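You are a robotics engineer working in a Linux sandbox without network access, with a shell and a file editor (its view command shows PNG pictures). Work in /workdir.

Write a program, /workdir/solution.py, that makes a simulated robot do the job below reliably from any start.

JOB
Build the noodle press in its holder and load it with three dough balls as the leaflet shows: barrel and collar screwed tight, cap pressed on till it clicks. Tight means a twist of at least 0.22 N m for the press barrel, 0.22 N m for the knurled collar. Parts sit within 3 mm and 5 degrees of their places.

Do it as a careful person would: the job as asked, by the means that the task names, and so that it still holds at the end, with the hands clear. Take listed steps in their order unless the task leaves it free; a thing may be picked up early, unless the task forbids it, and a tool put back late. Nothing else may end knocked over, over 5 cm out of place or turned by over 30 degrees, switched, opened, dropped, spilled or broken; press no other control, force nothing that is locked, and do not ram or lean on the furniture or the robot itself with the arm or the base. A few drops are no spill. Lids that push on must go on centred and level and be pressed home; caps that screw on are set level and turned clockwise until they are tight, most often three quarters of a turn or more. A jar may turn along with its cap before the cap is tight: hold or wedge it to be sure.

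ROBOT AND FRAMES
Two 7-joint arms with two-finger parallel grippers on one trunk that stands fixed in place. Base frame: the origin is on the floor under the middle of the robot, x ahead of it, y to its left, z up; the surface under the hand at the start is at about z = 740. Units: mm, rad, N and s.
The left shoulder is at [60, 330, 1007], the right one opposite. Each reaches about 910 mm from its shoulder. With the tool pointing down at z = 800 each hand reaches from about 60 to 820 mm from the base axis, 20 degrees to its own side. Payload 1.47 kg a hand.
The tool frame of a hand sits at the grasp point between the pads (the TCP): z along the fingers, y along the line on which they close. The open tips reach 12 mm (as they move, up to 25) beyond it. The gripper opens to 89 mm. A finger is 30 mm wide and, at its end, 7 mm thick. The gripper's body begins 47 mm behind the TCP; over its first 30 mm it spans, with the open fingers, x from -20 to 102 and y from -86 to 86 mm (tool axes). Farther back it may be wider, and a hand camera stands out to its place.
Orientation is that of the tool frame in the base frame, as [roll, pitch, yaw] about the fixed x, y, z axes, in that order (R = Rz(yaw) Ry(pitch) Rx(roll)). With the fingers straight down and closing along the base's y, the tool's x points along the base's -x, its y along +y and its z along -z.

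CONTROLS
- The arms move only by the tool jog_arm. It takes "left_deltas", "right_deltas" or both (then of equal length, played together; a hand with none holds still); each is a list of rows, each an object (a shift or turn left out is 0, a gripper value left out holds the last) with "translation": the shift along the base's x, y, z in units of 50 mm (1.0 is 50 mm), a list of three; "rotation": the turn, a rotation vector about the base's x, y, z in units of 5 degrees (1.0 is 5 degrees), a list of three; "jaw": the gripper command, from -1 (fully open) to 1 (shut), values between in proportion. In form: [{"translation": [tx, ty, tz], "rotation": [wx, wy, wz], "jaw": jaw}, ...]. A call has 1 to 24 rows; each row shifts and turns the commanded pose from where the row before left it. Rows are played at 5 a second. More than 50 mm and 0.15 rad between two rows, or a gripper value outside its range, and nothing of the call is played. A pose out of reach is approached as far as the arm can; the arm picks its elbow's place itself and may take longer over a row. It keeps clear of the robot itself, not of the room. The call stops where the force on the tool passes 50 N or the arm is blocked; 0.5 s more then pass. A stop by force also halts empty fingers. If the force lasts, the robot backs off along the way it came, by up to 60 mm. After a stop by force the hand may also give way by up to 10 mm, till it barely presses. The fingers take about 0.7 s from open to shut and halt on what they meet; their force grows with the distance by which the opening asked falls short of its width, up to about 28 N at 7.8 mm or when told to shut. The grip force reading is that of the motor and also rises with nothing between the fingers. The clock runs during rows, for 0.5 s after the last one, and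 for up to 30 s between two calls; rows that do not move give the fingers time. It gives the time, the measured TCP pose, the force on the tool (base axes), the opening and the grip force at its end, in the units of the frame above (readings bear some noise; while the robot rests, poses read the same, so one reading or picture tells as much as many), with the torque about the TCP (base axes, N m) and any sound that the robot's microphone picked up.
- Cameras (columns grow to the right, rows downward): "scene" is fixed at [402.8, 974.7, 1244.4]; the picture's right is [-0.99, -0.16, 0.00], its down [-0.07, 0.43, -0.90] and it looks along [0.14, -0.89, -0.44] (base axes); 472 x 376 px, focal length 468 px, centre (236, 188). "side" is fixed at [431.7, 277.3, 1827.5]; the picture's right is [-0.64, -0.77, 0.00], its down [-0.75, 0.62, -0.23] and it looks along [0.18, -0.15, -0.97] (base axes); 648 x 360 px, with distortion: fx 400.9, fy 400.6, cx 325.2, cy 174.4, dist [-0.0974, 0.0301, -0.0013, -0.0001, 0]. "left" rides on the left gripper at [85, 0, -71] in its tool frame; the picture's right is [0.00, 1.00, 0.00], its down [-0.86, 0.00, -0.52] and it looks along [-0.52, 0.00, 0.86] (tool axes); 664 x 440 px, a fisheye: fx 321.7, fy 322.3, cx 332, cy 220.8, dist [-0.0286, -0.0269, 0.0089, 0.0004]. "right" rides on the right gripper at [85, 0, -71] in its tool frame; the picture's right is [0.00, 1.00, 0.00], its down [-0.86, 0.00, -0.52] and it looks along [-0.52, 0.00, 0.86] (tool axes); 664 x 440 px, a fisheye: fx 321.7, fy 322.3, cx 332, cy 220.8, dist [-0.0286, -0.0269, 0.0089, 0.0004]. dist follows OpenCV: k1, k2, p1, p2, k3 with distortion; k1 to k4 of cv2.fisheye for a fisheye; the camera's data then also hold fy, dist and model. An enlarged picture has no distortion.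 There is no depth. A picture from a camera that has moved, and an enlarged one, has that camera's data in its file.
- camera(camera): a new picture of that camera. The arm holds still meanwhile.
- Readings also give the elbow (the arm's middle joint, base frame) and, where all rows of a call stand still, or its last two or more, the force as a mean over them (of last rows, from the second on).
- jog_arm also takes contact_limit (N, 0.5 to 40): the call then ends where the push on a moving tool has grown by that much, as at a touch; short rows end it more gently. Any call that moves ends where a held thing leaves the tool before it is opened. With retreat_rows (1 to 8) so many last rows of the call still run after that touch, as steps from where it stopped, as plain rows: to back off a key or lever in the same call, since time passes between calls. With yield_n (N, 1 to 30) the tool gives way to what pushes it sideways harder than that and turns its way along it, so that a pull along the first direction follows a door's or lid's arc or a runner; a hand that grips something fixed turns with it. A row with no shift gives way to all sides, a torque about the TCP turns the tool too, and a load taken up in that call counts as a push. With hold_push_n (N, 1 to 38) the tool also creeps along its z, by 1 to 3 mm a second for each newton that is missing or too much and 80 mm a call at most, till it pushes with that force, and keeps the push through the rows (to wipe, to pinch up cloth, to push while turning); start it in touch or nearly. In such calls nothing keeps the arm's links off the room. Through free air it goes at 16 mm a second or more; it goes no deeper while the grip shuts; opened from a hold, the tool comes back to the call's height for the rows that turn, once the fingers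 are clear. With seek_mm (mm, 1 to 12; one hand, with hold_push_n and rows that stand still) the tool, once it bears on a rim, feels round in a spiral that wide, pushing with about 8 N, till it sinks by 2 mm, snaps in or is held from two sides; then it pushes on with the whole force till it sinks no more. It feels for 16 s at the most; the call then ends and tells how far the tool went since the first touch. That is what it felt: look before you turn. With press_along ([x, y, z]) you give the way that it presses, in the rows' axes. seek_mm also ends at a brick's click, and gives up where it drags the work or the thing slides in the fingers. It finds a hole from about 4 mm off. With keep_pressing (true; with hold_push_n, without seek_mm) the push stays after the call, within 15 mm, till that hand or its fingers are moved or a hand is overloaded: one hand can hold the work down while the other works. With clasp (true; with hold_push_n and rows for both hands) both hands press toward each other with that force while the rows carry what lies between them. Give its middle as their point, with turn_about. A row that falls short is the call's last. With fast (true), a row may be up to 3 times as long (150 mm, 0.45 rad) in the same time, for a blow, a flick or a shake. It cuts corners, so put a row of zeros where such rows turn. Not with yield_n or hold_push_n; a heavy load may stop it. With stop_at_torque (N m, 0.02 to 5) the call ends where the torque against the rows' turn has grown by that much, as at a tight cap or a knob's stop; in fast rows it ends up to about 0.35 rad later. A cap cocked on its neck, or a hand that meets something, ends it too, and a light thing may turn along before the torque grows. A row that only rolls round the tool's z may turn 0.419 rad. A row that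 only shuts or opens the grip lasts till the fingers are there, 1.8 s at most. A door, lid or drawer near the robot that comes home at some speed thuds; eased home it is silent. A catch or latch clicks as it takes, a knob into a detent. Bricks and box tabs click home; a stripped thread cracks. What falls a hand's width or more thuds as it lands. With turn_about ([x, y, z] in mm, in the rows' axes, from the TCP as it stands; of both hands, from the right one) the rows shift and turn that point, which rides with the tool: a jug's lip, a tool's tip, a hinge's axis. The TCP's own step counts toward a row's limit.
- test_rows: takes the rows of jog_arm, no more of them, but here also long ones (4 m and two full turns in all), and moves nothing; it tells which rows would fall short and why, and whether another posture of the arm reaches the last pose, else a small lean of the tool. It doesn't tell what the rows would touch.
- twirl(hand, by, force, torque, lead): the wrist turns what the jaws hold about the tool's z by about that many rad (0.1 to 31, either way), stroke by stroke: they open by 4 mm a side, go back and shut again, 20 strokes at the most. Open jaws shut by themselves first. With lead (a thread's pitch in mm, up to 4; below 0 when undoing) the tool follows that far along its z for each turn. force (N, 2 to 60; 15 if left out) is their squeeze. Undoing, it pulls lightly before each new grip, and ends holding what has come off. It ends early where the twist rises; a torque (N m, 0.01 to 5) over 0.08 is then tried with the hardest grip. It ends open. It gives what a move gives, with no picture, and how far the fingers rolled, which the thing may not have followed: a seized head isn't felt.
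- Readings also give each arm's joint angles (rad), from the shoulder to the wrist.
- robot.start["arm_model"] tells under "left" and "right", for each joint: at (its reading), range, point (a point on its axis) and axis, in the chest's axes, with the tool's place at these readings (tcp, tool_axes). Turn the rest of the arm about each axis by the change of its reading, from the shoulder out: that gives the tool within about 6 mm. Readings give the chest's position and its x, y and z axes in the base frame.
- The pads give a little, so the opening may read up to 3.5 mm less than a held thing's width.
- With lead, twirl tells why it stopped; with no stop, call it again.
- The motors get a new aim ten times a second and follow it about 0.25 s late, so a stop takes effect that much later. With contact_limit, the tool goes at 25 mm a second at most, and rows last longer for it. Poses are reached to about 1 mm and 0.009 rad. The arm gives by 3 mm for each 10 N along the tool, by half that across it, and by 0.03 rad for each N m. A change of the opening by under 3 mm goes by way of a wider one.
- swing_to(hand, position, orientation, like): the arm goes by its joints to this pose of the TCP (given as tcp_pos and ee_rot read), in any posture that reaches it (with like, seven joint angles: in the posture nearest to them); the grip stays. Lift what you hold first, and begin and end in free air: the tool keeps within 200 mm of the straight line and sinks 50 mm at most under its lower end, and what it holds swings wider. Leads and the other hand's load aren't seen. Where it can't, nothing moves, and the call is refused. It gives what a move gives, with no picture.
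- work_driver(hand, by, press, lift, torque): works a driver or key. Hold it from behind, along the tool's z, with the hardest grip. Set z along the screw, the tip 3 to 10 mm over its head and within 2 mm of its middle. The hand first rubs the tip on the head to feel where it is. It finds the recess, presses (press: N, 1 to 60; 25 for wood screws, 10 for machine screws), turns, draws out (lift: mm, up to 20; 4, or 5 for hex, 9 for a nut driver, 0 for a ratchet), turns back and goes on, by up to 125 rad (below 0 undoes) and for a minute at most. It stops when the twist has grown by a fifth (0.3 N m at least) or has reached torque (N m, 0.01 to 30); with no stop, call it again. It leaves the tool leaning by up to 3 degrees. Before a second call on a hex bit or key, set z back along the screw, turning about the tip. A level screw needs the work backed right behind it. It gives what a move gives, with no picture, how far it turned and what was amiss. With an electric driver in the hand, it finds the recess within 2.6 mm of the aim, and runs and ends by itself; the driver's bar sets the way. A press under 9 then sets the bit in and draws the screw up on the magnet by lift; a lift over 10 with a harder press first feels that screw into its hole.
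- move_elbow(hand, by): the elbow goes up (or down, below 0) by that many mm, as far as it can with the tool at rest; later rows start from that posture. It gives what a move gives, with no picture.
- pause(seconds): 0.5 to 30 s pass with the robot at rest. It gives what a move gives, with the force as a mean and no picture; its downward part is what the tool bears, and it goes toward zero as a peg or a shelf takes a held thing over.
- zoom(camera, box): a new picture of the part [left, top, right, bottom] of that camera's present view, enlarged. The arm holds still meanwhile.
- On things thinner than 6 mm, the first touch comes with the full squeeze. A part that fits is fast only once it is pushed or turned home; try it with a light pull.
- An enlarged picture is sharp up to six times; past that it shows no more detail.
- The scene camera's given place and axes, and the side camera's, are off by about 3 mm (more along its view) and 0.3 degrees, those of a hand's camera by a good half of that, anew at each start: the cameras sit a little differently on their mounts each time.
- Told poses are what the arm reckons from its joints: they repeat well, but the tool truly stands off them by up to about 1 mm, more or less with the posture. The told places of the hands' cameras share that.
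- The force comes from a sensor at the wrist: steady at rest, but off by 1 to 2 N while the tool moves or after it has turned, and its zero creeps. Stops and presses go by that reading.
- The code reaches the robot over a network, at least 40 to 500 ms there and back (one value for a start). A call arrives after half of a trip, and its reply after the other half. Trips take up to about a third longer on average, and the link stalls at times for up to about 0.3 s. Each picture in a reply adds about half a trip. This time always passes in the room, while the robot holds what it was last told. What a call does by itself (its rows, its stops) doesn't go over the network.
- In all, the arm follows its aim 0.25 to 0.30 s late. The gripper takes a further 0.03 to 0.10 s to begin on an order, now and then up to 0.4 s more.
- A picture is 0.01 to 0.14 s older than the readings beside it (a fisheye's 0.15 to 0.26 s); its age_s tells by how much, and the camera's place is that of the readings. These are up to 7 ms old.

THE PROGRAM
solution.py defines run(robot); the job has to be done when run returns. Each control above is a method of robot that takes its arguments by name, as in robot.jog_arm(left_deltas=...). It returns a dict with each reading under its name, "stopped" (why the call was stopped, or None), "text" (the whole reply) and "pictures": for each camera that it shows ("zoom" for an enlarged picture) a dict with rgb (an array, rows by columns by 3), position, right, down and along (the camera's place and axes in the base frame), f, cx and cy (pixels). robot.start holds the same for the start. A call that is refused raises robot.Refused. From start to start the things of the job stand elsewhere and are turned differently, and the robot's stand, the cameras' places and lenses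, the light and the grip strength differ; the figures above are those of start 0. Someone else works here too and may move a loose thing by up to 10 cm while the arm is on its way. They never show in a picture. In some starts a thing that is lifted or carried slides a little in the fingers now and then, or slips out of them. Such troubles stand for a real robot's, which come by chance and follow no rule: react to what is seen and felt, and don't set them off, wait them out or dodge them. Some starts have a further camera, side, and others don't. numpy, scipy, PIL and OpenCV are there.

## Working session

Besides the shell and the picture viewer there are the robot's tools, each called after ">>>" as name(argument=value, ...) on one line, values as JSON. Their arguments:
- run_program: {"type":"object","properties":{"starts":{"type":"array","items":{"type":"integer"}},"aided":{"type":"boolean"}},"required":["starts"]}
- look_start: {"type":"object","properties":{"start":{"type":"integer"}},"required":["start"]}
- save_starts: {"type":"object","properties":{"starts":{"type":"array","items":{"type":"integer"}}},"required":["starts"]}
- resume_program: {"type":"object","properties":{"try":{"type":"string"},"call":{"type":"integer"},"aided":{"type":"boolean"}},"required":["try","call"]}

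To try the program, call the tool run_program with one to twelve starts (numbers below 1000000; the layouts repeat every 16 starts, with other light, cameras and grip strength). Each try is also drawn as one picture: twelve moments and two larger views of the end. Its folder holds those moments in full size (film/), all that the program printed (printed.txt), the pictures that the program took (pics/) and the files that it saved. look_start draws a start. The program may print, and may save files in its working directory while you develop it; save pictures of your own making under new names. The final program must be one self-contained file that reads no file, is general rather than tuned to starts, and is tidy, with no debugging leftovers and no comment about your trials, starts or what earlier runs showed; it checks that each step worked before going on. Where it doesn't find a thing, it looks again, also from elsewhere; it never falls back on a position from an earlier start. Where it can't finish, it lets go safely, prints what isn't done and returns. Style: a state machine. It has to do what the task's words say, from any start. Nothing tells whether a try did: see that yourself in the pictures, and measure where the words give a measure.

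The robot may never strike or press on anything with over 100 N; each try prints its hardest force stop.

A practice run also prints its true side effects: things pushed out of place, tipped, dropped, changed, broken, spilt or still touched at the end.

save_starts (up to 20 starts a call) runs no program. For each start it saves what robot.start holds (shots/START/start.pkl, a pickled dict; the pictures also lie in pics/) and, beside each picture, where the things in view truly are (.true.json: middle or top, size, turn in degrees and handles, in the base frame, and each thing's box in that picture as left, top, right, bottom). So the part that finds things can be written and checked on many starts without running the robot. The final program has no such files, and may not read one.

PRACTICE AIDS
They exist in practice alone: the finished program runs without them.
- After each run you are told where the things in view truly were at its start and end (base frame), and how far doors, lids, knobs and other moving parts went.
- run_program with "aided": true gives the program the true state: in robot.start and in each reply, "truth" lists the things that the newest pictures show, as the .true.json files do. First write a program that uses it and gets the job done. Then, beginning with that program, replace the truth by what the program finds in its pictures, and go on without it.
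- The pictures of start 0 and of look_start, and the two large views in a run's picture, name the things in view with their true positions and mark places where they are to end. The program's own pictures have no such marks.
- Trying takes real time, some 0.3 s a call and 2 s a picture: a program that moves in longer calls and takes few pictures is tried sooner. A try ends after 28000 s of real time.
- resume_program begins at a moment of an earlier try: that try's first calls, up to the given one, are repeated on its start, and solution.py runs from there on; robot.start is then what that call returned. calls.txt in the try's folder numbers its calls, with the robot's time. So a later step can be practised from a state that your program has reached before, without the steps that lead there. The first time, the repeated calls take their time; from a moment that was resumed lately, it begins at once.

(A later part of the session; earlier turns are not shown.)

```bash
cd /workdir/dev; cat p6_job.py
```

```text
# ----------------------------------------------------------------------------------- state machine

# Places of the left hand to look from, as x, y, z and the twist of its wrist. The right hand has them mirrored.
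LOOKOUTS = [(560, 180, 1040, 20), (420, 270, 1060, 20), (480, 0, 1060, 20), (650, 370, 1020, 20), (330, 100, 1040, 20),
            (300, 400, 1040, 170)]
TROUBLES_PER_PART, STEPS_PER_PART = 9, 90


class Job:
    """Each state is a method that does one step, checks it, and returns the next state."""

    def __init__(self, robot):
        self.robot = robot
        self.arms = [Arm(robot, 'left'), Arm(robot, 'right')]
        self.arm = self.arms[0]             # the arm at work; the other one is parked
        self.bodies = {}                    # all that has been found, by name
        self.ground = np.zeros((2, *GROUND.shape[:2]), np.float32)      # how often it was seen bare, and seen at all
        self.built = 0                      # how many of PARTS are in their places
        self.part, self.plan, self.place = PARTS[0], None, None
        self.load = None                    # the part in the fingers, in the tool frame
        self.snags = 0                      # how often the present step had to be done again
        self.misses = []
        self.doubted = []                   # loose parts that may have been pushed since they were seen
        self.surveyed = False
        self.jolted = False                 # whether a cross piece on the press may have been turned

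    def run(self):
        state, steps, troubles = self.start, Counter(), Counter()
        while state:
            steps[self.part] += 1
            if steps[self.part] > STEPS_PER_PART or troubles[self.part] > TROUBLES_PER_PART:
                state = self.give_up
            try:
                state = state()
            except (Trouble, ValueError, self.robot.Refused) as trouble:
                print(f'{self.part.name}: {trouble}')
                troubles[self.part] += 1
                state = self.recover

    def report(self):
        left = [f'fitting the {part.name}' for part in PARTS[self.built:]]
        left += [f'squaring the {part.name}' for part in self.cross_pieces
                 if abs(wrap(self.bodies[part.name].pose.yaw - self.bodies['holder'].pose.yaw, 180)) > 5]
        left += [f'parking the {arm.name} arm' for arm in self.arms if norm(arm.pose.p - arm.parking[:3]) > 20]
        print(f'Not done: {", ".join(left)}.' if left else 'The press is built and loaded.')

    # ------------------------------------------------------------------------------------ moving

    @property
    def planner(self):
        bare = cv2.medianBlur(np.float32(self.ground[0] > 0.65 * self.ground[1]), 3)
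        return Planner(self.arms, self.bodies, bare, self.built, self.misses)

    @property
    def idle_arm(self):
        return self.arms[self.arm is self.arms[0]]

    def go(self, stance):
        """Takes the working arm to a stance. A load is kept low, but above any part that hasn't been found."""
        space = Space(self.arm, self.bodies.values(), self.idle_arm.pose)
        tops = [part.shape.height for part in PARTS[self.built:]
                if not self.load or part.name not in (*self.bodies, self.part.name)]
        floor = TABLE + 25 + max(10 if self.load and self.load.shape.radius < 99 else 50, *tops, 0)
        self.arm.travel(space.route(self.arm.stance, stance, floor, self.arm.opening, self.load))

    def park(self):
        self.go(self.arm.parking)

    def go_to_lookout(self, x, y, z, twist):
        self.go(self.arm.upright(np.array([x, y * self.arm.side, z]), twist))

    def unwind(self):
        """Swings the shoulder back, high in free air, if it has drifted toward the ends of its joints."""
        if self.arm.wound_up:
            self.go_to_lookout(580, 250, 1100, 150)
            with suppress(self.robot.Refused):
                self.arm.swing_round()

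    def go_unwound(self, stance):
        """Takes the empty hand to a stance, and does so anew if the shoulder winds up on the way."""
        for _ in range(2):
            self.unwind()
            self.go(stance)
            if not self.arm.wound_up:
                break

    @contextmanager
    def attempt(self, tool):
        """Notes a tool pose as one to avoid if what is tried with it fails."""
        self.misses.append(tool)
        yield
        self.misses.pop()

    def use(self, arm):
        if arm is not self.arm:
            self.park()
            self.arm = arm

    @property
    def held(self):
        return Body(self.load.shape, self.arm.pose * self.load.pose)

    @property
    def placed(self):
        return PARTS[:self.built]

    @property
    def cross_pieces(self):
        return [part for part in self.placed if part.shape in CROSS_PIECES]

    @property
    def over_press(self):
        return off_axis(self.arm.pose.p, self.bodies) < 45

    def check_grip(self):
        if not -6 < self.arm.opening - self.plan.grasp.width < 6:
            raise Trouble(f'it is not properly between the fingers, which are {self.arm.opening:.0f} mm apart')

    def lift(self, height):
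        """Raises the load. If more than one part comes up with it, all is set back and let go."""
        arm, low = self.arm, self.arm.pose
        arm.withdraw(low.shifted(height * Z))
        if arm.read('contact_force')[2] < -HEAVIEST:
            arm.creep(low, 12, 2)
            self.let_go()
            raise Trouble('something else came up with it')

    def hover_over(self, plan, body):
        """Brings a hand to where it sees the body that it is to take."""
        if plan.cost == math.inf:
            raise Trouble('no hand can get at it')
        self.plan = plan
        self.use(plan.arm)
        self.arm.open_to(plan.pick.opening)
        with self.attempt(plan.pick.tool):
            self.go_unwound(self.arm.stance_of(standoff(plan.pick.tool, plan.grasp.width, body)))

    def face_seat(self):
        """Brings the hand to where it sees the part's seat."""
        arm, seated = self.arm, Body(self.part.shape, seat_of(self.part, self.bodies))
        top = max([seated] + [self.bodies[part.name] for part in self.placed], key=lambda body: body.hull[:, 2].max())
        arm.open_to(OPEN)
        self.go(arm.stance_of(arm.eased(standoff(pose_at(arm.upright(seated.middle, 130)), OPEN, top))))

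    def take_hold(self):
        """Goes down and shuts the fingers: in two steps, since empty ones would reach into the table as they shut.

        The seal is so flat that they have to feel for the table and brush it.
        """
        arm, part, tool = self.arm, self.part, self.plan.pick.tool
        with self.attempt(tool):
            free, aim = arm.creep(backed(tool, 6), 4), tool
            if free and part.shape is SEAL and lowest(tool, part.width) < TABLE + 1:
                felt = arm.feel_below()
                free, aim = felt < TABLE + 4, tool.shifted((felt - 0.5 - lowest(tool, part.width)) * Z)
            if not (free and arm.creep(aim, 4, 2) and arm.settle(aim)):
                raise Trouble('the fingers met something on the way down')
            for squeeze in sorted({min(8, part.squeeze), part.squeeze}):
                arm.open_to(max(0, self.plan.grasp.width - squeeze))
                self.check_grip()
        self.vacate(self.bodies[part.name])
        self.load, self.snags = Body(part.shape, tool.inverse() * self.bodies.pop(part.name).pose), 0

    def let_go(self):
        """Opens the fingers and draws the hand back till it sees the part."""
        arm, width = self.arm, self.plan.grasp.width
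        body = self.bodies.setdefault(self.part.name, self.held)
        self.load = None
        arm.open_to(width + 14 if body.pose.tilt < 45 else OPEN)
        arm.withdraw(backed(standoff(arm.pose, width, body), -40))
        self.go(arm.stance_near(arm.eased(standoff(arm.pose, width, body))))

    def lay_down(self):
        """Lowers the load onto whatever is under it."""
        self.arm.creep(self.arm.pose.shifted((TABLE - lowest(self.arm.pose, self.arm.opening, self.load)) * Z), 3, 2)
        self.let_go()

    # ----------------------------------------------------------------------------------- looking

    def others(self, name):
        """What may hide the thing of that name."""
        held = [self.held] if self.load else []
        return held + [body for other, body in self.bodies.items() if other not in (name, 'leaflet')]

    def look(self):
        view = self.arm.look()
        if 'leaflet' in self.bodies:
            front = self.bodies['leaflet'].hull
            view.cover(front[view.pose.inward(front)[:, 2] > 0])
        return view

    def map_table(self, view):
        """Notes where a view shows bare table and where not, leaving out what known things hide. Near counts most."""
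        for body in self.others(None):
            view.cover(body.hull[view.pose.inward(body.hull)[:, 2] > 0])
        seen = view.shows(GROUND)
        self.ground *= np.where(seen, 0.8, 1)
        self.ground += [seen & (view.from_above('table', TABLE) > 0.3), seen] / norm(GROUND - view.pose.p) ** 2

    def vacate(self, body):
        """Notes that the table is bare where a body lay flat on it."""
        foot = body.hull[body.hull[:, 2] < TABLE + 8]
        if len(foot) and min(body.pose.tilt % 90, -body.pose.tilt % 90) < 1:
            cells = cv2.convexHull(((foot - GROUND[0, 0])[:, 1::-1] / CELL).round().astype(np.int32))
            for layer in self.ground:
                cv2.fillConvexPoly(layer, cells, 300 ** -2)

    def lookouts(self, last=None):
        """Wide views: from where the hand is, from above where a body was last, then from one lookout after another."""
        yield self.look()
        if last:
            out = (last.middle - self.arm.shoulder) * (1, 1, 0)
            self.go(self.arm.upright(self.arm.shoulder + np.clip(norm(out) - 75, 240, 590) * unit(out) + 35 * Z, 20))
            yield self.look()
        for lookouts in (LOOKOUTS[:2], LOOKOUTS[2:]):
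            for arm in (self.arm, self.idle_arm):
                self.use(arm)
                for lookout in lookouts:
                    self.go_to_lookout(*lookout)
                    yield self.look()

    def gauge(self, view, body, others):
        """Corrects the height of the hand and its view by a near, level body; tells whether there was need to.

        The error in what an arm reckons changes by several mm when its shoulder swings into another posture.
        """
        if norm(body.hull - view.pose.p).min() > 200:
            return False
        guesses = [body.pose.shifted((sag - self.arm.sag) * view.rise(body.middle)) for sag in (0, -5, 5)]
        best = max((fit_level(view, body.shape, guess, 5, others, 5) for guess in guesses), key=lambda fit: fit.edges)
        error = best.pose.p[2] - body.pose.p[2]
        if best.edges < 0.7 or -1.5 < error < 1.8 or abs(self.arm.sag + error) > 9:
            return False
        self.arm.sag += error
        view.pose = view.pose.shifted(-error * Z)
        return True

    def examine(self, name, shape, guess):
        """Looks closely at a thing that should lie near a guess; notes where it is, or forgets it."""
        view, others = self.arm.zoom(guess.outward(shape.hull), 20), self.others(name)
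        sighting = fit_loose(view, shape, guess, 8, others)
        on_table = resting(shape, levelled(sighting.pose.R), sighting.pose.outward(shape.middle))
        if norm(turn_of(on_table.R.T @ sighting.pose.R)) < 1.8 and self.gauge(view, Body(shape, on_table), others):
            sighting = fit_loose(view, shape, on_table, 8, others)
        self.bodies.pop(name, None)
        if convincing(view, shape, sighting):
            self.bodies[name] = Body(shape, sighting.pose)
            self.map_table(view)
        return name in self.bodies

    def find(self, view, name, shape):
        """Looks for a thing in a wide view; tells whether it was found."""
        others = self.others(name)
        ways = [upright_ways(shape)] + fallen_ways(shape) * self.surveyed
        perches = [self.bodies[part.name] for part in self.cross_pieces if shape.radius < 45]
        found = [candidate for way, perch in itertools.product(ways, [None, *perches])
                 for candidate in candidates(view, shape, way, others, perch)]
        for score, pose in sorted(found, key=lambda candidate: -candidate[0])[:5]:
            body, loose = Body(shape, pose), [other for other in others if other.shape is not HOLDER]
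            taken = clashes(shape, pose, loose) or any(norm(other.middle - body.middle) < 16 for other in others)
            near = any(norm(body.middle - arm.shoulder) < 880 for arm in self.arms)
            if score > 0.6 and near and not taken and self.examine(name, shape, pose):
                return True
        return False

    def find_parts(self, view):
        """Checks the doubted parts and looks for the unknown ones, the big ones first; tells whether all are known."""
        for part in list(self.doubted):
            body = self.bodies[part.name]
            if norm(body.middle - view.pose.p) < 450 and view.unhidden(body.hull, self.others(part.name)).mean() > 0.8:
                self.doubted.remove(part)
                self.examine(part.name, part.shape, body.pose)
        missing = [part for part in PARTS[self.built:] if part.name not in self.bodies]
        for part in sorted(missing, key=lambda part: -part.shape.radius):
            self.find(view, part.name, part.shape)
        return not self.doubted and all(part.name in self.bodies for part in missing)

    def sight_host(self):
        """Measures, with the camera of the working hand, where the host of the part stands."""
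        name = self.part.host
        host, others = self.bodies[name], self.others(name)
        top = host.hull[host.shape.hull[:, 2] > host.shape.height - 36]
        view = self.arm.zoom(top[norm((top - host.middle)[:, :2]) < 45], 10)
        if host.shape is PEG:
            sighting = fit_peg(view, seat_of(PART_NAMED[name], self.bodies), others)
        else:
            self.gauge(view, host, others)
            sighting = fit_level(view, host.shape, host.pose, 5, others)
        if sighting.edges < 0.45:
            raise Trouble(f'the {name} is not seen where it should be')
        self.bodies[name] = Body(host.shape, sighting.pose)

    def sight_load(self):
        """Measures how the part sits in the fingers; tells whether it still sits much as it did."""
        tool, shape, others = self.arm.pose, self.load.shape, list(self.bodies.values())
        pose = tool * self.load.pose
        near = self.load.hull[norm(self.load.hull[:, :2]) < 90]
        view = self.arm.zoom(tool.outward(near[near[:, 2] > -10]), 12)
        firm = refine(view, shape, pose, (3, 3, 2, 1, 1, 3 if shape.period else 0.01), others, pose.R)
        poses = [pose.turned(pitch * tool.R[:, 1], tool.outward(PADS)) for pitch in sorted(spread(24, 3), key=abs)]
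< truncated lines 301-305 >
...ad.hull
        if sighting.edges > 0.5:
            self.load = Body(shape, tool.inverse() * sighting.pose.shifted(sunk * pose.axis * (abs(sunk) < 3)))
        return norm(self.load.hull - before).max() < 7

    def sight_seated(self, skew=12):
        """Measures where the part sits on the press, turned by up to that angle; None if it isn't seen there."""
        part, seat = self.part, seat_of(self.part, self.bodies)
        poses = leanings(seat) if part.shape is PEG else yawed(part.shape, seat, 30 if part.shape is DIE else skew)
        view = self.arm.zoom(seat.outward(part.shape.hull), 12)
        sighting = fit_freely(view, part.shape, poses, lattice(spread(5, 1), spread(5, 1)), self.others(part.name))
        return sighting.pose if sighting.edges > 0.55 else None

    def sight_ball(self):
        """The same for a ball, by looking straight down into the barrel."""
        arm, barrel = self.arm, self.bodies['barrel']
        stance = arm.upright(barrel.pose.outward((BARREL.height + 135) * Z), 170)
        stance[:3] -= pose_at(stance).R @ arm.lens.pose.p
        self.go(stance)
        view = arm.zoom(barrel.pose.outward([BARREL.height * Z]), 30)
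        barrel = Body(BARREL, fit_level(view, BARREL, barrel.pose, 4, []).pose)
        heights = [part.seat for part in PARTS[:self.built + 1] if part.shape is BALL]
        below, this = [0.7, *(ball_outline(view, barrel, height) for height in heights)][-2:]
        return seat_of(self.part, self.bodies) if this > max(0.4, below - 0.15) else None

    # ------------------------------------------------------------------------------------ states

    def start(self):
        for self.arm in sorted(self.arms, key=lambda arm: -arm.side * arm.pose.p[1]):
            self.go_to_lookout(*LOOKOUTS[1])
            self.arm.wood = self.arm.look().table_colour()
        views = [arm.look() for arm in self.arms]
        self.use(self.idle_arm)
        if not any(self.find(view, 'holder', HOLDER) for view in self.lookouts()):
            raise Trouble('the holder is not to be seen')
        holder = self.bodies['holder']
        holder.pose = Pose((*holder.pose.p[:2], TABLE), levelled(holder.pose.R))
        leaflet = fit_leaflet(views, holder.pose)
        if leaflet:
            self.bodies['leaflet'] = Body(LEAFLET, leaflet.shifted(-6 * X))
        return self.calibrate

    def calibrate(self):
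        """Finds out how each camera sits on its mount, by looking at the holder with the wrist turned four ways."""
        for arm in (self.arm, self.idle_arm):
            self.use(arm)
            self.unwind()
            holder = self.bodies['holder']
            outward = unit(np.cross(holder.middle - arm.shoulder, Z))
            for lean in range(0, 50, 5):
                tools = [pose_at(arm.upright(holder.middle + 175 * Z, twist)).turned(lean * outward, holder.middle)
                         for twist in (295, 205, 115, 25)]
                if all(map(arm.reaches, tools)):
                    break
            equations, seen = [], []
            for tool in tools:
                self.go(arm.stance_of(tool))
                sighting = fit_level(arm.zoom(holder.hull, 8), HOLDER, holder.pose, 9, self.others('holder'), rise=9)
                if sighting.edges > 0.4:
                    equations.append(np.hstack([-tool.R, np.eye(3, 2)]))
                    seen.append(sighting.pose.p - TABLE * Z)
            if len(seen) < 3:
                raise Trouble('the holder is not seen well enough')
            solution = np.linalg.lstsq(np.vstack(equations), np.concatenate(seen), rcond=None)[0]
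            arm.lens_error += solution[:3]
            holder.pose.p[:2] = solution[3:]
        return self.survey

    def survey(self):
        """Finds the parts, and where the table is bare."""
        views = []
        for view in self.lookouts():
            views.append(view)
            if self.find_parts(view) and len(views) > 4:
                break
        for view in views:
            self.map_table(view)
        self.surveyed = True
        return self.choose

    def choose(self):
        self.snags = 0
        if self.jolted and self.cross_pieces:
            return self.square
        if self.built == len(PARTS):
            return self.finish
        self.part = self.planner.next_part()
        return self.approach if self.part.name in self.bodies else self.search

    def search(self):
        """Looks for the part where it was last, then all over the table, and then in its place on the press.

        A part that has no last place has fallen, and may have pushed others.
        """
        part, last = self.part, self.bodies.pop(self.part.name, None)
        due = part is PARTS[self.built]
        if last and self.examine(part.name, part.shape, last.pose):
            return self.accept if due and in_place(part, self.bodies[part.name].pose, self.bodies) else self.choose
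        self.doubted = [other for other in PARTS[self.built:] if other.name in self.bodies and not last]
        for view in self.lookouts(last):
            if self.find_parts(view):
                break
        return self.inspect if due and part.name not in self.bodies else self.choose

    def approach(self):
        """Goes to just above the part and makes sure that it still lies there."""
        part, body = self.part, self.bodies[self.part.name]
        self.hover_over(self.planner.plan(part), body)
        if not self.examine(part.name, part.shape, body.pose):
            return self.search
        pick = self.plan.pick
        planned, pick.tool = pick.tool, self.bodies[part.name].pose * body.pose.inverse() * pick.tool
        change = planned.inverse() * pick.tool
        self.snags += 1
        return self.pick if max(norm(change.p), norm(turn_of(change.R))) < 4 + 2 * self.snags else self.approach

    def pick(self):
        """Takes the part up, unless it already sits on its thread."""
        self.take_hold()
        if self.part.thread and off_axis(self.held.middle, self.bodies) < 4 and well_held(self.part, self.load):
            return self.engage
        self.lift(LIFT)
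        self.check_grip()
        return self.set_aside if self.plan.aside else self.carry

    def set_aside(self):
        """Stands the part on a free spot of the table."""
        arm, self.plan.aside = self.arm, True
        place = self.planner.spot_aside(arm, self.part, self.load, self.plan.grasp.width, self.held.middle)
        if place.cost == math.inf:
            raise Trouble('there is no free spot for it')
        with self.attempt(place.tool):
            self.go(arm.stance_of(place.hover))
        self.check_grip()
        if self.part.shape in TOPPLING and not self.sight_load():
            return self.set_aside
        if arm.creep(place.tool.shifted(10 * Z), 4):
            arm.creep(place.tool.shifted(-10 * Z), 3, 1.5)
        self.let_go()
        if not self.examine(self.part.name, self.part.shape, self.bodies[self.part.name].pose):
            raise Trouble('it is not where it was put down')
        return self.choose

    def carry(self):
        """Brings the part next to the press, and measures both from there."""
        planner, load = self.planner, self.load
        places = planner.places_on_press(planner.space(self.arm), self.part, load, self.plan.grasp.width)
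        self.place = least(places, Place(math.inf))
        if self.place.cost == math.inf or not well_held(self.part, load):
            return self.set_aside
        self.go(self.arm.stance_of(self.place.hover))
        self.check_grip()
        if not self.sight_load() or not well_held(self.part, self.load):
            return self.carry
        self.sight_host()
        return self.insert

    def insert(self):
        """Lowers the part along its host's axis till it bears, feeling for the opening if it catches."""
        arm, part = self.arm, self.part
        seat = seat_of(part, self.bodies)
        spin = (seat.inverse() * self.held.pose).yaw
        spin -= wrap(spin, part.shape.period) if part.shape.period else 0
        seated = seat * Pose(R=turn((spin + DRAG * (part.shape is YOKE)) * Z)) * self.load.pose.inverse()
        end = max(fall(part, self.load), part.thread)

        def at(height):
            return seated.shifted(height * seat.axis)

        def short():
            return (arm.pose.p - seated.p) @ seat.axis - end

        mouth, falls = max(part.mouth - part.seat, end), end > part.thread + 1
        if not (arm.creep(at(mouth + ABOVE_MOUTH)) and arm.settle(at(mouth + 4))):
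            raise Trouble('it touched something above the press')
        arm.heard = ''
        for leeway in (1.5, 3, 3.5):
            arm.creep(at(end if falls else end - 4), 4, 1.5)
            self.check_grip()
            if short() < (leeway if falls else np.clip((mouth - end) / 2, 3, 6)):
                return self.engage if part.thread else self.press if part.clicks else self.release
            if not self.sight_load():
                raise Trouble('it has slid in the fingers')
            arm.jog([{}] * 3, hold_push_n=6, seek_mm=3, press_along=list(-seat.axis))
            offset = arm.pose.p - seated.p
            seated = seated.shifted(offset - offset @ seat.axis * seat.axis)
        raise Trouble(f'it stuck {short():.0f} mm above its place')

    def engage(self):
        """Presses the part onto its thread. The collar looks alike both ways up, but bears there only one way."""
        self.arm.jog([{}] * 4, hold_push_n=8)
        above = self.held.pose.p[2] - seat_of(self.part, self.bodies).p[2]
        if self.part.shape is COLLAR and above < self.part.thread / 2:
            self.load = Body(COLLAR, self.load.pose * upended(COLLAR))
            raise Trouble('it slides over its thread and has to be turned over')
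        return self.screw

    def screw(self):
        """Turns the part down its whole thread till it is tight. Failing that, it is turned off again."""
        arm, whole = self.arm, self.part.thread / PITCH
        turns = arm.twirl(whole + 2, force=25, torque=TIGHT, lead=PITCH)
        if 'torque asked for' in arm.hindrance and turns > whole - 0.5:
            return self.accept
        arm.twirl(-turns - 1, force=40, lead=-PITCH)
        arm.open_to(0)
        raise Trouble('it did not get tight at the end of its thread')

    def press(self):
        along = list(-seat_of(self.part, self.bodies).axis)
        for force in (12, 15, 20):
            self.arm.jog([{}] * 8, hold_push_n=force, press_along=along)
            if 'snap' in self.arm.heard or 'click' in self.arm.heard:
                return self.accept
        raise Trouble('it did not click')

    def release(self):
        self.let_go()
        return self.choose if self.part in self.placed else self.check

    def inspect(self):
        self.face_seat()
        return self.check

    def check(self):
        """Makes sure by eye that the part sits in its place."""
        pose = self.sight_ball() if self.part.shape is BALL else self.sight_seated()
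        if not pose:
            raise Trouble('it is not seen in its place')
        self.bodies[self.part.name] = Body(self.part.shape, pose)
        if not in_place(self.part, pose, self.bodies):
            raise Trouble('it does not sit on the press as it should')
        return self.accept

    def accept(self):
        """Counts the part as done: it was seen in its place, felt to get tight or heard to click."""
        part = self.part
        self.bodies[part.name] = Body(part.shape, seat_of(part, self.bodies))
        self.built += 1
        self.arm.wary, self.jolted = False, part.shape in (YOKE, COLLAR, CAP)
        return self.release if self.load else self.choose

    def square(self):
        """Turns the topmost cross piece back if it has been dragged or knocked askew, too gently to undo a thread."""
        part = self.part = self.cross_pieces[-1]
        seat, self.jolted = seat_of(part, self.bodies), False
        if not self.over_press:
            self.face_seat()
        pose = self.sight_seated() or self.sight_seated(90)
        if not pose:
            raise Trouble('it is not seen in its place')
        skew = wrap(pose.yaw - seat.yaw, 180)
        body = self.bodies[part.name] = Body(part.shape, seat * Pose(R=turn(skew * Z)))
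        if abs(skew) < (4 if self.snags else 2.5):
            return self.choose
        self.snags += 1
        if self.snags > 3:
            raise Trouble(f'it stays {abs(skew):.0f} degrees askew')
        self.hover_over(self.planner.easiest(part), body)
        arm, above = self.arm, self.arm.pose
        if arm.creep(self.plan.pick.tool, 3, 2):
            arm.open_to(self.plan.grasp.width - 4)
            arm.jog([{'rotation': list(-skew * seat.axis / 5 / 24)}] * 24, turn_about=list(seat.p - arm.pose.p),
                    stop_at_torque=0.3 if skew > 0 else 0.18)
            arm.open_to(self.plan.pick.opening)
        arm.withdraw(backed(arm.pose, norm(above.p - self.plan.pick.tool.p)))
        return self.square

    def recover(self):
        """Gets the hand free, so that the step can be tried anew."""
        arm, part = self.arm, self.part
        if not self.surveyed:
            return self.start
        over_press = self.over_press
        if self.load and arm.opening > self.plan.grasp.width - 5:
            self.snags += 1
            clear = self.bodies[part.host].pose.p[2] + part.mouth if over_press else TABLE
            if self.snags > 3 and not over_press:
                self.lay_down()
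                return self.search
            self.lift(max(15 * arm.wary, clear + 20 - self.held.hull[:, 2].min()))
            return self.set_aside if self.plan.aside or self.snags > 1 else self.carry
        if self.load and arm.opening > max(9, self.plan.grasp.width - part.squeeze + 4):
            self.lay_down()
            return self.search
        lost, self.load = self.load, None
        self.jolted |= lost is not None
        if self.plan and lowest(arm.pose, arm.opening) < TABLE + (260 if over_press else 110):
            if arm.opening < 12:
                arm.open_to(arm.opening + 8)
                arm.withdraw(backed(arm.pose, 12))
            arm.open_to(max(arm.opening + 4, self.plan.pick.opening))
            arm.withdraw(backed(arm.pose, 60))
        if lost and over_press and part.drop and not self.plan.aside:
            return self.inspect
        return self.choose if part in self.placed else self.search

    def finish(self):
        self.park()
        self.report()

    def give_up(self):
        """Puts down what the hand holds, gets it clear and tells what is left."""
        for step in (self.recover, self.set_aside, self.lay_down, self.park):
            with suppress(Trouble, ValueError, self.robot.Refused):
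                if self.load or step in (self.recover, self.park):
                    step()
        self.report()


def run(robot):
    Job(robot).run()
```

```bash
cd /workdir/dev; cat picsheet.py; python picsheet.py 065_start113 420 227 238 239 240 241 242 243 245 246 248 249 252; grep -n "LIFT\|HEAVIEST" p*.py
```

```text
import sys,glob,cv2,numpy as np,re
run=sys.argv[1]; want=[int(a) for a in sys.argv[3:]]; size=int(sys.argv[2])
calls=[l.split() for l in open(f'/workdir/runs/{run}/calls.txt')]
pc=[int(c[0]) for c in calls if c[3] in('camera','zoom')]
fs=sorted([f for f in glob.glob(f'/workdir/runs/{run}/pics/*.png') if '/000_' not in f],key=lambda f:int(re.findall(r'/(\d+)_[a-z]+\.png',f)[0]))
print(len(pc),len(fs))
m=dict(zip(pc,fs)); ims=[]
for c in want:
    im=cv2.imread(m[c]); k=size/im.shape[1]; im=cv2.warpAffine(cv2.GaussianBlur(im,(0,0),.7),np.array([[k,0,0],[0,k,0.]]),(size,size))
    cv2.putText(im,str(c),(3,15),0,.5,(0,255,255),2); ims.append(im); print(c,m[c].split('/')[-1],end='; ')
cols=max(1,1320//size)
while len(ims)%cols: ims.append(ims[0]*0)
cv2.imwrite('/workdir/pics/m1.png',np.vstack([np.hstack(ims[i:i+cols]) for i in range(0,len(ims),cols)]))
265 265
227 266_zoom.png; 238 278_right.png; 239 279_zoom.png; 240 280_zoom.png; 241 281_zoom.png; 242 282_zoom.png; 243 283_zoom.png; 245 285_right.png; 246 286_zoom.png; 248 288_right.png; 249 289_zoom.png; 252 293_left.png; p5_plan.py:36:LIFT = 30.0
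p5_plan.py:41:HEAVIEST = 6.0                  # N; no part weighs as much
p5_plan.py:312:            strain = space.strain(tool, above, tool.shifted(LIFT * Z))
p5_plan.py:340:            hover = tool.shifted(LIFT * Z)
p6_job.py:123:        if arm.read('contact_force')[2] < -HEAVIEST:
p6_job.py:426:        self.lift(LIFT)
```

View /workdir/pics/m1.png

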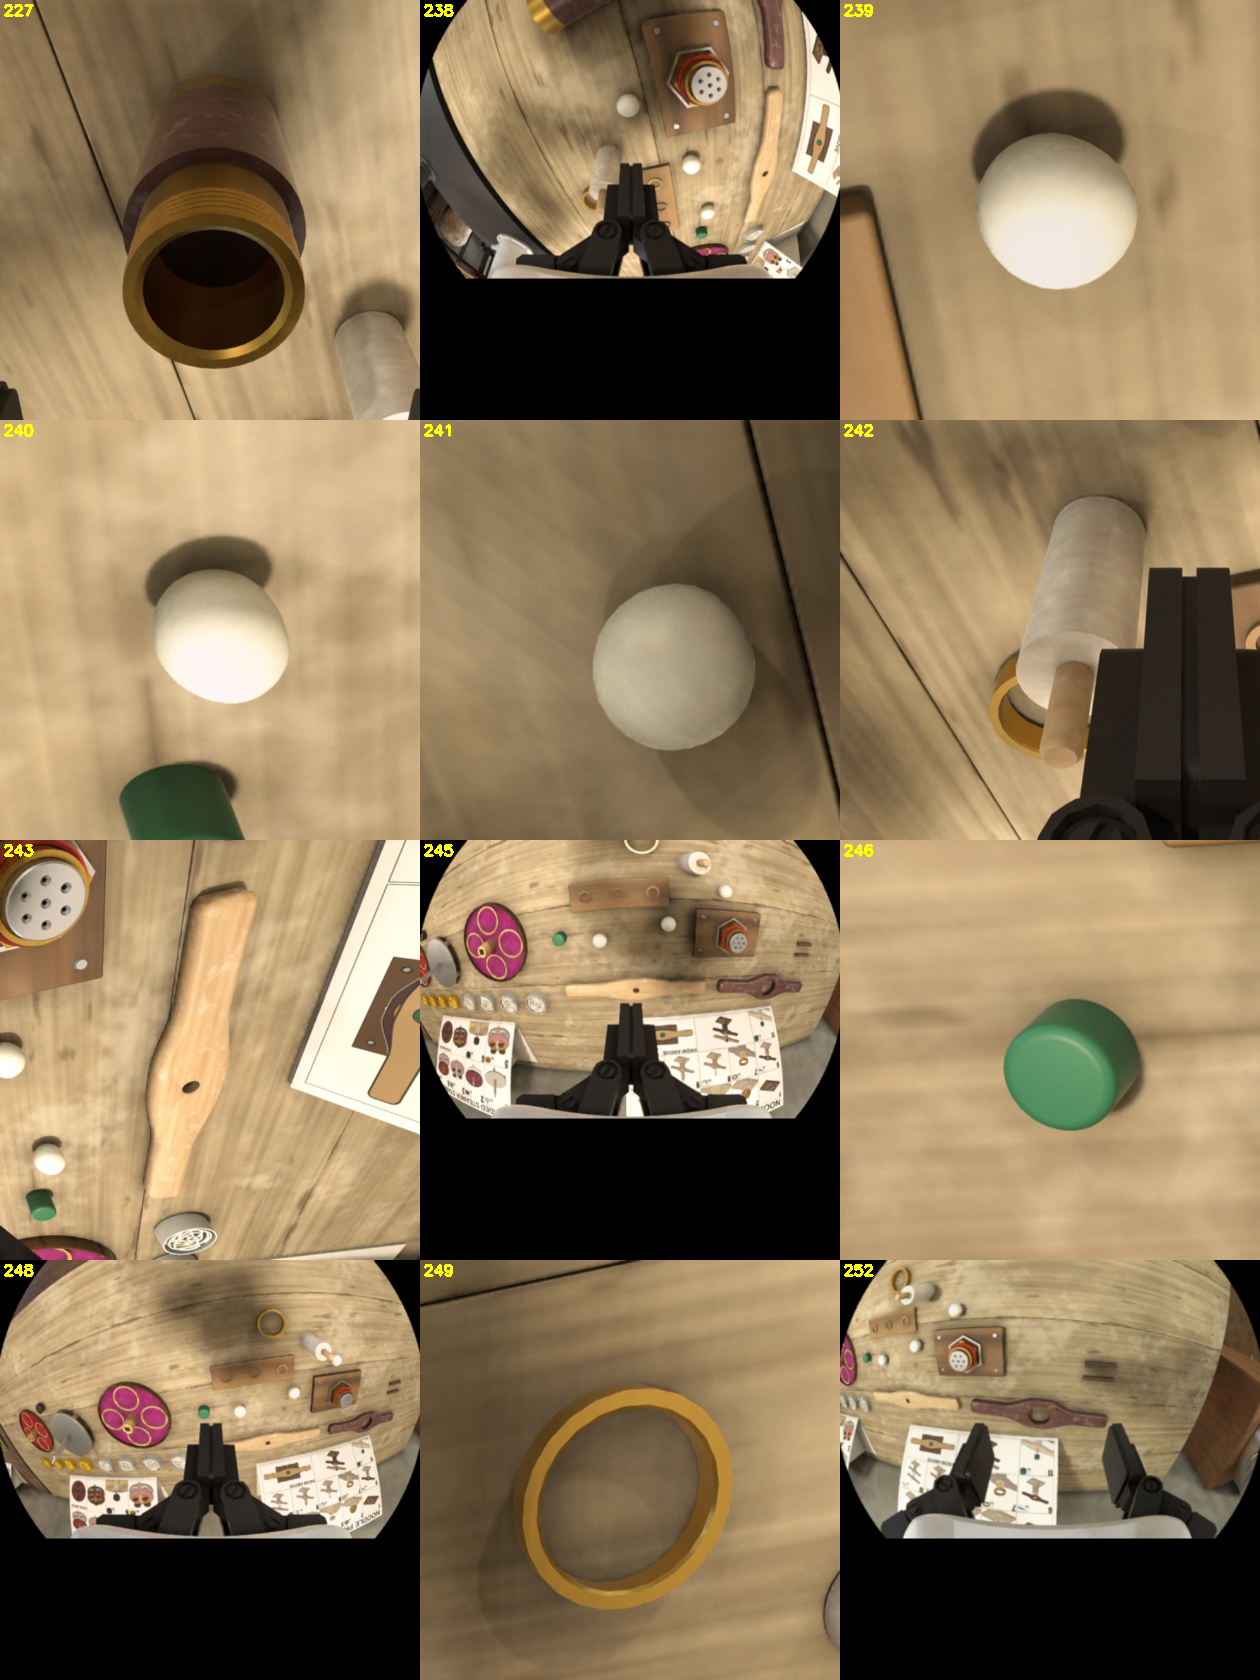

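```bash
cd /workdir/dev; cat p3_arm.py
```

```text
# -------------------------------------------------------------------------------------------- arms
# A stance is a tool pose as (x, y, z, lean about x, lean about y, yaw). Its yaw counts whole turns too,
# so that the straight way between two stances keeps the wrist within its range.

OPEN = 88.8
DOWN = np.diag([-1.0, 1.0, -1.0])
WRIST_BEHIND, WRIST_ASIDE, ARM_SHORTEST, ARM_LONGEST = 247.0, 76.0, 220.0, 641.0
HAND_ROOM = lattice(spread(100, 50), spread(80, 40), range(-300, 30, 40))       # in the tool frame
PADS = 15 * Z                                                                   # where they hold a part


class Trouble(Exception):
    """A step did not go as planned."""


def tip(opening):
    """How far the finger tips reach beyond the TCP."""
    return math.sqrt(55 ** 2 - (opening / 2 - 8.9) ** 2) - 30


@lru_cache(maxsize=None)
def hand_boxes(opening):
    """The hand as boxes in the tool frame, each (lowest corner, highest corner). Its camera sees the first eight."""
    inner, end = opening / 2, tip(opening)
    links = min(86, inner + 52)
    boxes = [((-15, inner, end - 14), (15, inner + 8, end)), ((-15, inner, end - 44), (15, inner + 13, end - 14)),
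             ((-15, inner, -47), (15, inner + 30, end - 44))]
    boxes += [((x0, -y1, z0), (x1, -y0, z1)) for (x0, y0, z0), (x1, y1, z1) in boxes]
    boxes += [((-18, -links, -90), (18, links, -47)), ((-26, -52, -77), (26, 52, -47)),
              ((-38, -54, -150), (38, 54, -58)), ((-58, -28, -122), (-33, 28, -80)),
              ((70, -15, -104), (111, 15, -63)), ((30, -15, -128), (85, 15, -85))]
    return np.array(boxes, float)


@lru_cache(maxsize=None)
def hand_corners(opening):
    return np.array([lattice(*box.T) for box in hand_boxes(opening)])


def lowest(tool, opening, load=None):
    """The height of the lowest point of a hand and of the load that it holds."""
    corners = hand_corners(round(opening)).reshape(-1, 3)
    return tool.outward(np.concatenate([corners, load.hull]) if load else corners)[:, 2].min()


def pose_at(stance):
    return Pose(stance[:3], turn([*stance[3:5], 0]) @ turn(stance[5] * Z) @ DOWN)


def steps_along(stances, length, angle):
    """Stances along a path, without its first, no farther apart than that length and that angle."""
    steps = []
    for a, b in itertools.pairwise(stances):
        change = b - a
        count = math.ceil(max(norm(change[:3]) / length, (norm(change[3:5]) + abs(change[5])) / angle, 1))
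        steps.extend(np.linspace(a, b, count + 1)[1:])
    return steps


class Arm:
    """One arm with its gripper and its camera."""

    def __init__(self, robot, name):
        self.robot, self.name, self.reading = robot, name, robot.start
        self.side = 1 if name == 'left' else -1
        self.shoulder = robot.start['chest position'] + np.array([60, 330 * self.side, 0])
        self.sag = 0.0                      # how much lower the hand is than the arm reckons
        self.lens = View(robot.camera(camera=name)['pictures'][name])
        self.lens.pose = self.pose.inverse() * self.lens.pose
        self.lens_error = np.zeros(3)       # where the camera truly sits, from its told place, in the tool frame
        self.wood = None
        self.heard = ''
        self.wary = False                   # whether it has lately run into something

    def call(self, control, **arguments):
        self.reading = getattr(self.robot, control)(**arguments)
        self.heard += ''.join(line for line in self.reading['text'].splitlines() if line.startswith('heard'))
        return self.reading

    def read(self, what):
        return np.array(self.reading[f'{self.name}_{what}'], float)

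    @property
    def pose(self):
        return Pose(self.read('tcp_pos') - self.sag * Z, Rotation.from_euler('xyz', self.read('ee_rot')).as_matrix())

    @property
    def opening(self):
        return float(self.read('opening'))

    @property
    def hindrance(self):
        return self.reading['stopped'] or 'it leant on something' * ('leant on' in self.reading['text'])

    @property
    def wound_up(self):
        return np.abs(self.read('joint angles')[[0, 2]]).max() > math.radians(75)

    @property
    def stance(self):
        return self.stance_of(self.pose, 180 + math.degrees(self.read('joint angles')[6]))

    def bearing(self, pose):
        return heading(pose.p - WRIST_BEHIND * pose.axis - self.shoulder)

    def stance_of(self, pose, twist=170.0):
        """The stance of a pose, with the wrist as near to that twist as may be."""
        lean = swing(-Z, pose.axis)
        near = self.bearing(pose) + self.side * twist
        return np.array([*pose.p, *lean[:2], near + wrap(heading(turn(-lean) @ pose.R @ -X) - near)])

    def stance_near(self, pose):
        return self.stance_of(pose, self.twist(self.stance))

    def twist(self, stance):
        """How far the wrist is turned from having its camera face the shoulder."""
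        return self.side * (stance[5] - self.bearing(pose_at(stance)))

    def upright(self, point, twist=30.0):
        """The stance with the fingers straight down at a point."""
        return np.array([*point, 0, 0, heading(point - self.shoulder) + self.side * twist])

    @property
    def parking(self):
        return self.upright(np.array([270.0, 450.0 * self.side, 1060.0]))

    def wrist(self, pose):
        """Where the forearm ends."""
        behind = pose.p - WRIST_BEHIND * pose.axis
        inward = (self.shoulder - behind) * (1, 1, 0)
        return behind + WRIST_ASIDE * unit(np.cross(np.cross(pose.axis, inward), pose.axis))

    def bones(self, pose):
        """A line from the hand to the shoulder that no part of the wrist or forearm is over 50 mm from."""
        behind, wrist = pose.p - WRIST_BEHIND * pose.axis, self.wrist(pose)
        outer = self.side * unit(np.cross(Z, wrist - self.shoulder))
        return [pose.p - 160 * pose.axis, behind, behind - 35 * outer, wrist - 35 * outer, wrist + 60 * outer,
                self.shoulder]

    def reaches(self, pose):
        return ARM_SHORTEST < norm(self.wrist(pose) - self.shoulder) < ARM_LONGEST

    def eased(self, pose):
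        """The pose, with the wrist leaning toward the shoulder as far as it takes to reach it."""
        outward = unit(np.cross(pose.p - self.shoulder, Z))
        return next(filter(self.reaches, (pose.turned(lean * outward, pose.p) for lean in range(45))), pose)

    def rows(self, stances, length, angle):
        poses = [self.pose, *map(pose_at, steps_along([self.stance, *stances], length, angle))]
        return [{'translation': list((b.p - a.p) / 50), 'rotation': list(turn_of(b.R @ a.R.T) / 5)}
                for a, b in itertools.pairwise(poses)]

    def jog(self, rows, **options):
        """Plays rows; tells whether all of them were played with nothing in the way."""
        for first in range(0, len(rows), 24):
            self.call('jog_arm', **{f'{self.name}_deltas': rows[first:first + 24]}, **options)
            if self.hindrance:
                return False
        return True

    def travel(self, stances):
        """Goes through free air; slowly, and halting at a touch, if it is wary."""
        if self.wary:
            free = self.jog(self.rows(stances, 8, 4), contact_limit=10)
        else:
            free = self.jog(self.rows(stances, 30, 8))
        if not free:
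            self.wary |= 'left the tool' not in self.hindrance
            raise Trouble(f'the {self.name} arm stopped on its way: {self.hindrance}')
        missed = self.pose.inverse() * pose_at(stances[-1])
        if norm(missed.p) > 6 or norm(turn_of(missed.R)) > 3:
            raise Trouble(f'the {self.name} arm fell short of its aim')

    def creep(self, goal, limit=6.0, step=5.0):
        """Goes slowly to a pose nearby and halts at a touch; tells whether it got there."""
        free = self.jog(self.rows([self.stance_near(goal)], step, 3), contact_limit=limit)
        if 'out of reach' in self.reading['text'] and norm(self.pose.p - goal.p) > 3:
            raise Trouble(f'the {self.name} arm fell short of its aim')
        return free

    def settle(self, goal):
        """Goes exactly to a pose nearby; tells whether the way was free."""
        for _ in range(4):
            missed = self.pose.inverse() * goal
            if norm(missed.p * (1, 1, 0.5)) < 0.4 and norm(turn_of(missed.R)) < 0.3:
                break
            if not self.creep(goal):
                return False
        return True

    def feel_below(self):
        """Lowers the finger tips till they touch; gives the height at which they do."""
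        self.creep(self.pose.shifted(-18 * Z), 3.5, 1)
        return lowest(self.pose, self.opening)

    def withdraw(self, goal):
        """Goes slowly out from among things."""
        if not self.creep(self.eased(goal), 12):
            raise Trouble(f'the {self.name} arm stopped as it drew back: {self.hindrance}')

    def swing_round(self):
        """Takes the present tool pose anew, with the shoulder in the middle of its range."""
        self.call('swing_to', hand=self.name, position=list(self.read('tcp_pos')),
                  orientation=list(self.read('ee_rot')), like=[0, 0.4, 0, *self.read('joint angles')[3:]])

    def open_to(self, opening):
        self.jog([{'jaw': 1 - 2 * min(opening, OPEN) / OPEN}, {}])

    def twirl(self, most, **options):
        """Turns what the hand holds clockwise by up to that many turns, or back if below 0; gives the turns made."""
        turns = 0.0
        for _ in range(math.ceil(abs(most))):
            reply = self.call('twirl', hand=self.name, by=math.copysign(math.tau, most), **options)
            turns += reply['fingers rolled'] / math.tau
            if self.hindrance:
                break
        return turns

    def view_of(self, picture):
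        view = View(picture, self.wood)
        view.pose = view.pose.shifted(self.pose.R @ self.lens_error - self.sag * Z)
        for corners in hand_corners(round(self.opening))[:8]:
            view.cover(self.pose.outward(corners))
        return view

    def look(self):
        return self.view_of(self.robot.camera(camera=self.name)['pictures'][self.name])

    def zoom(self, points, margin):
        """An enlarged view of the points with a margin round them."""
        local = self.pose.inward(points)
        uv = self.lens.project(local)
        margin *= self.lens.scale(local.mean(0))
        low = np.clip(uv.min(0) - margin, 0, self.lens.size - 40)
        high = np.clip(uv.max(0) + margin, low + 40, self.lens.size)
        return self.view_of(self.robot.zoom(camera=self.name, box=[int(v) for v in (*low, *high)])['pictures']['zoom'])
```

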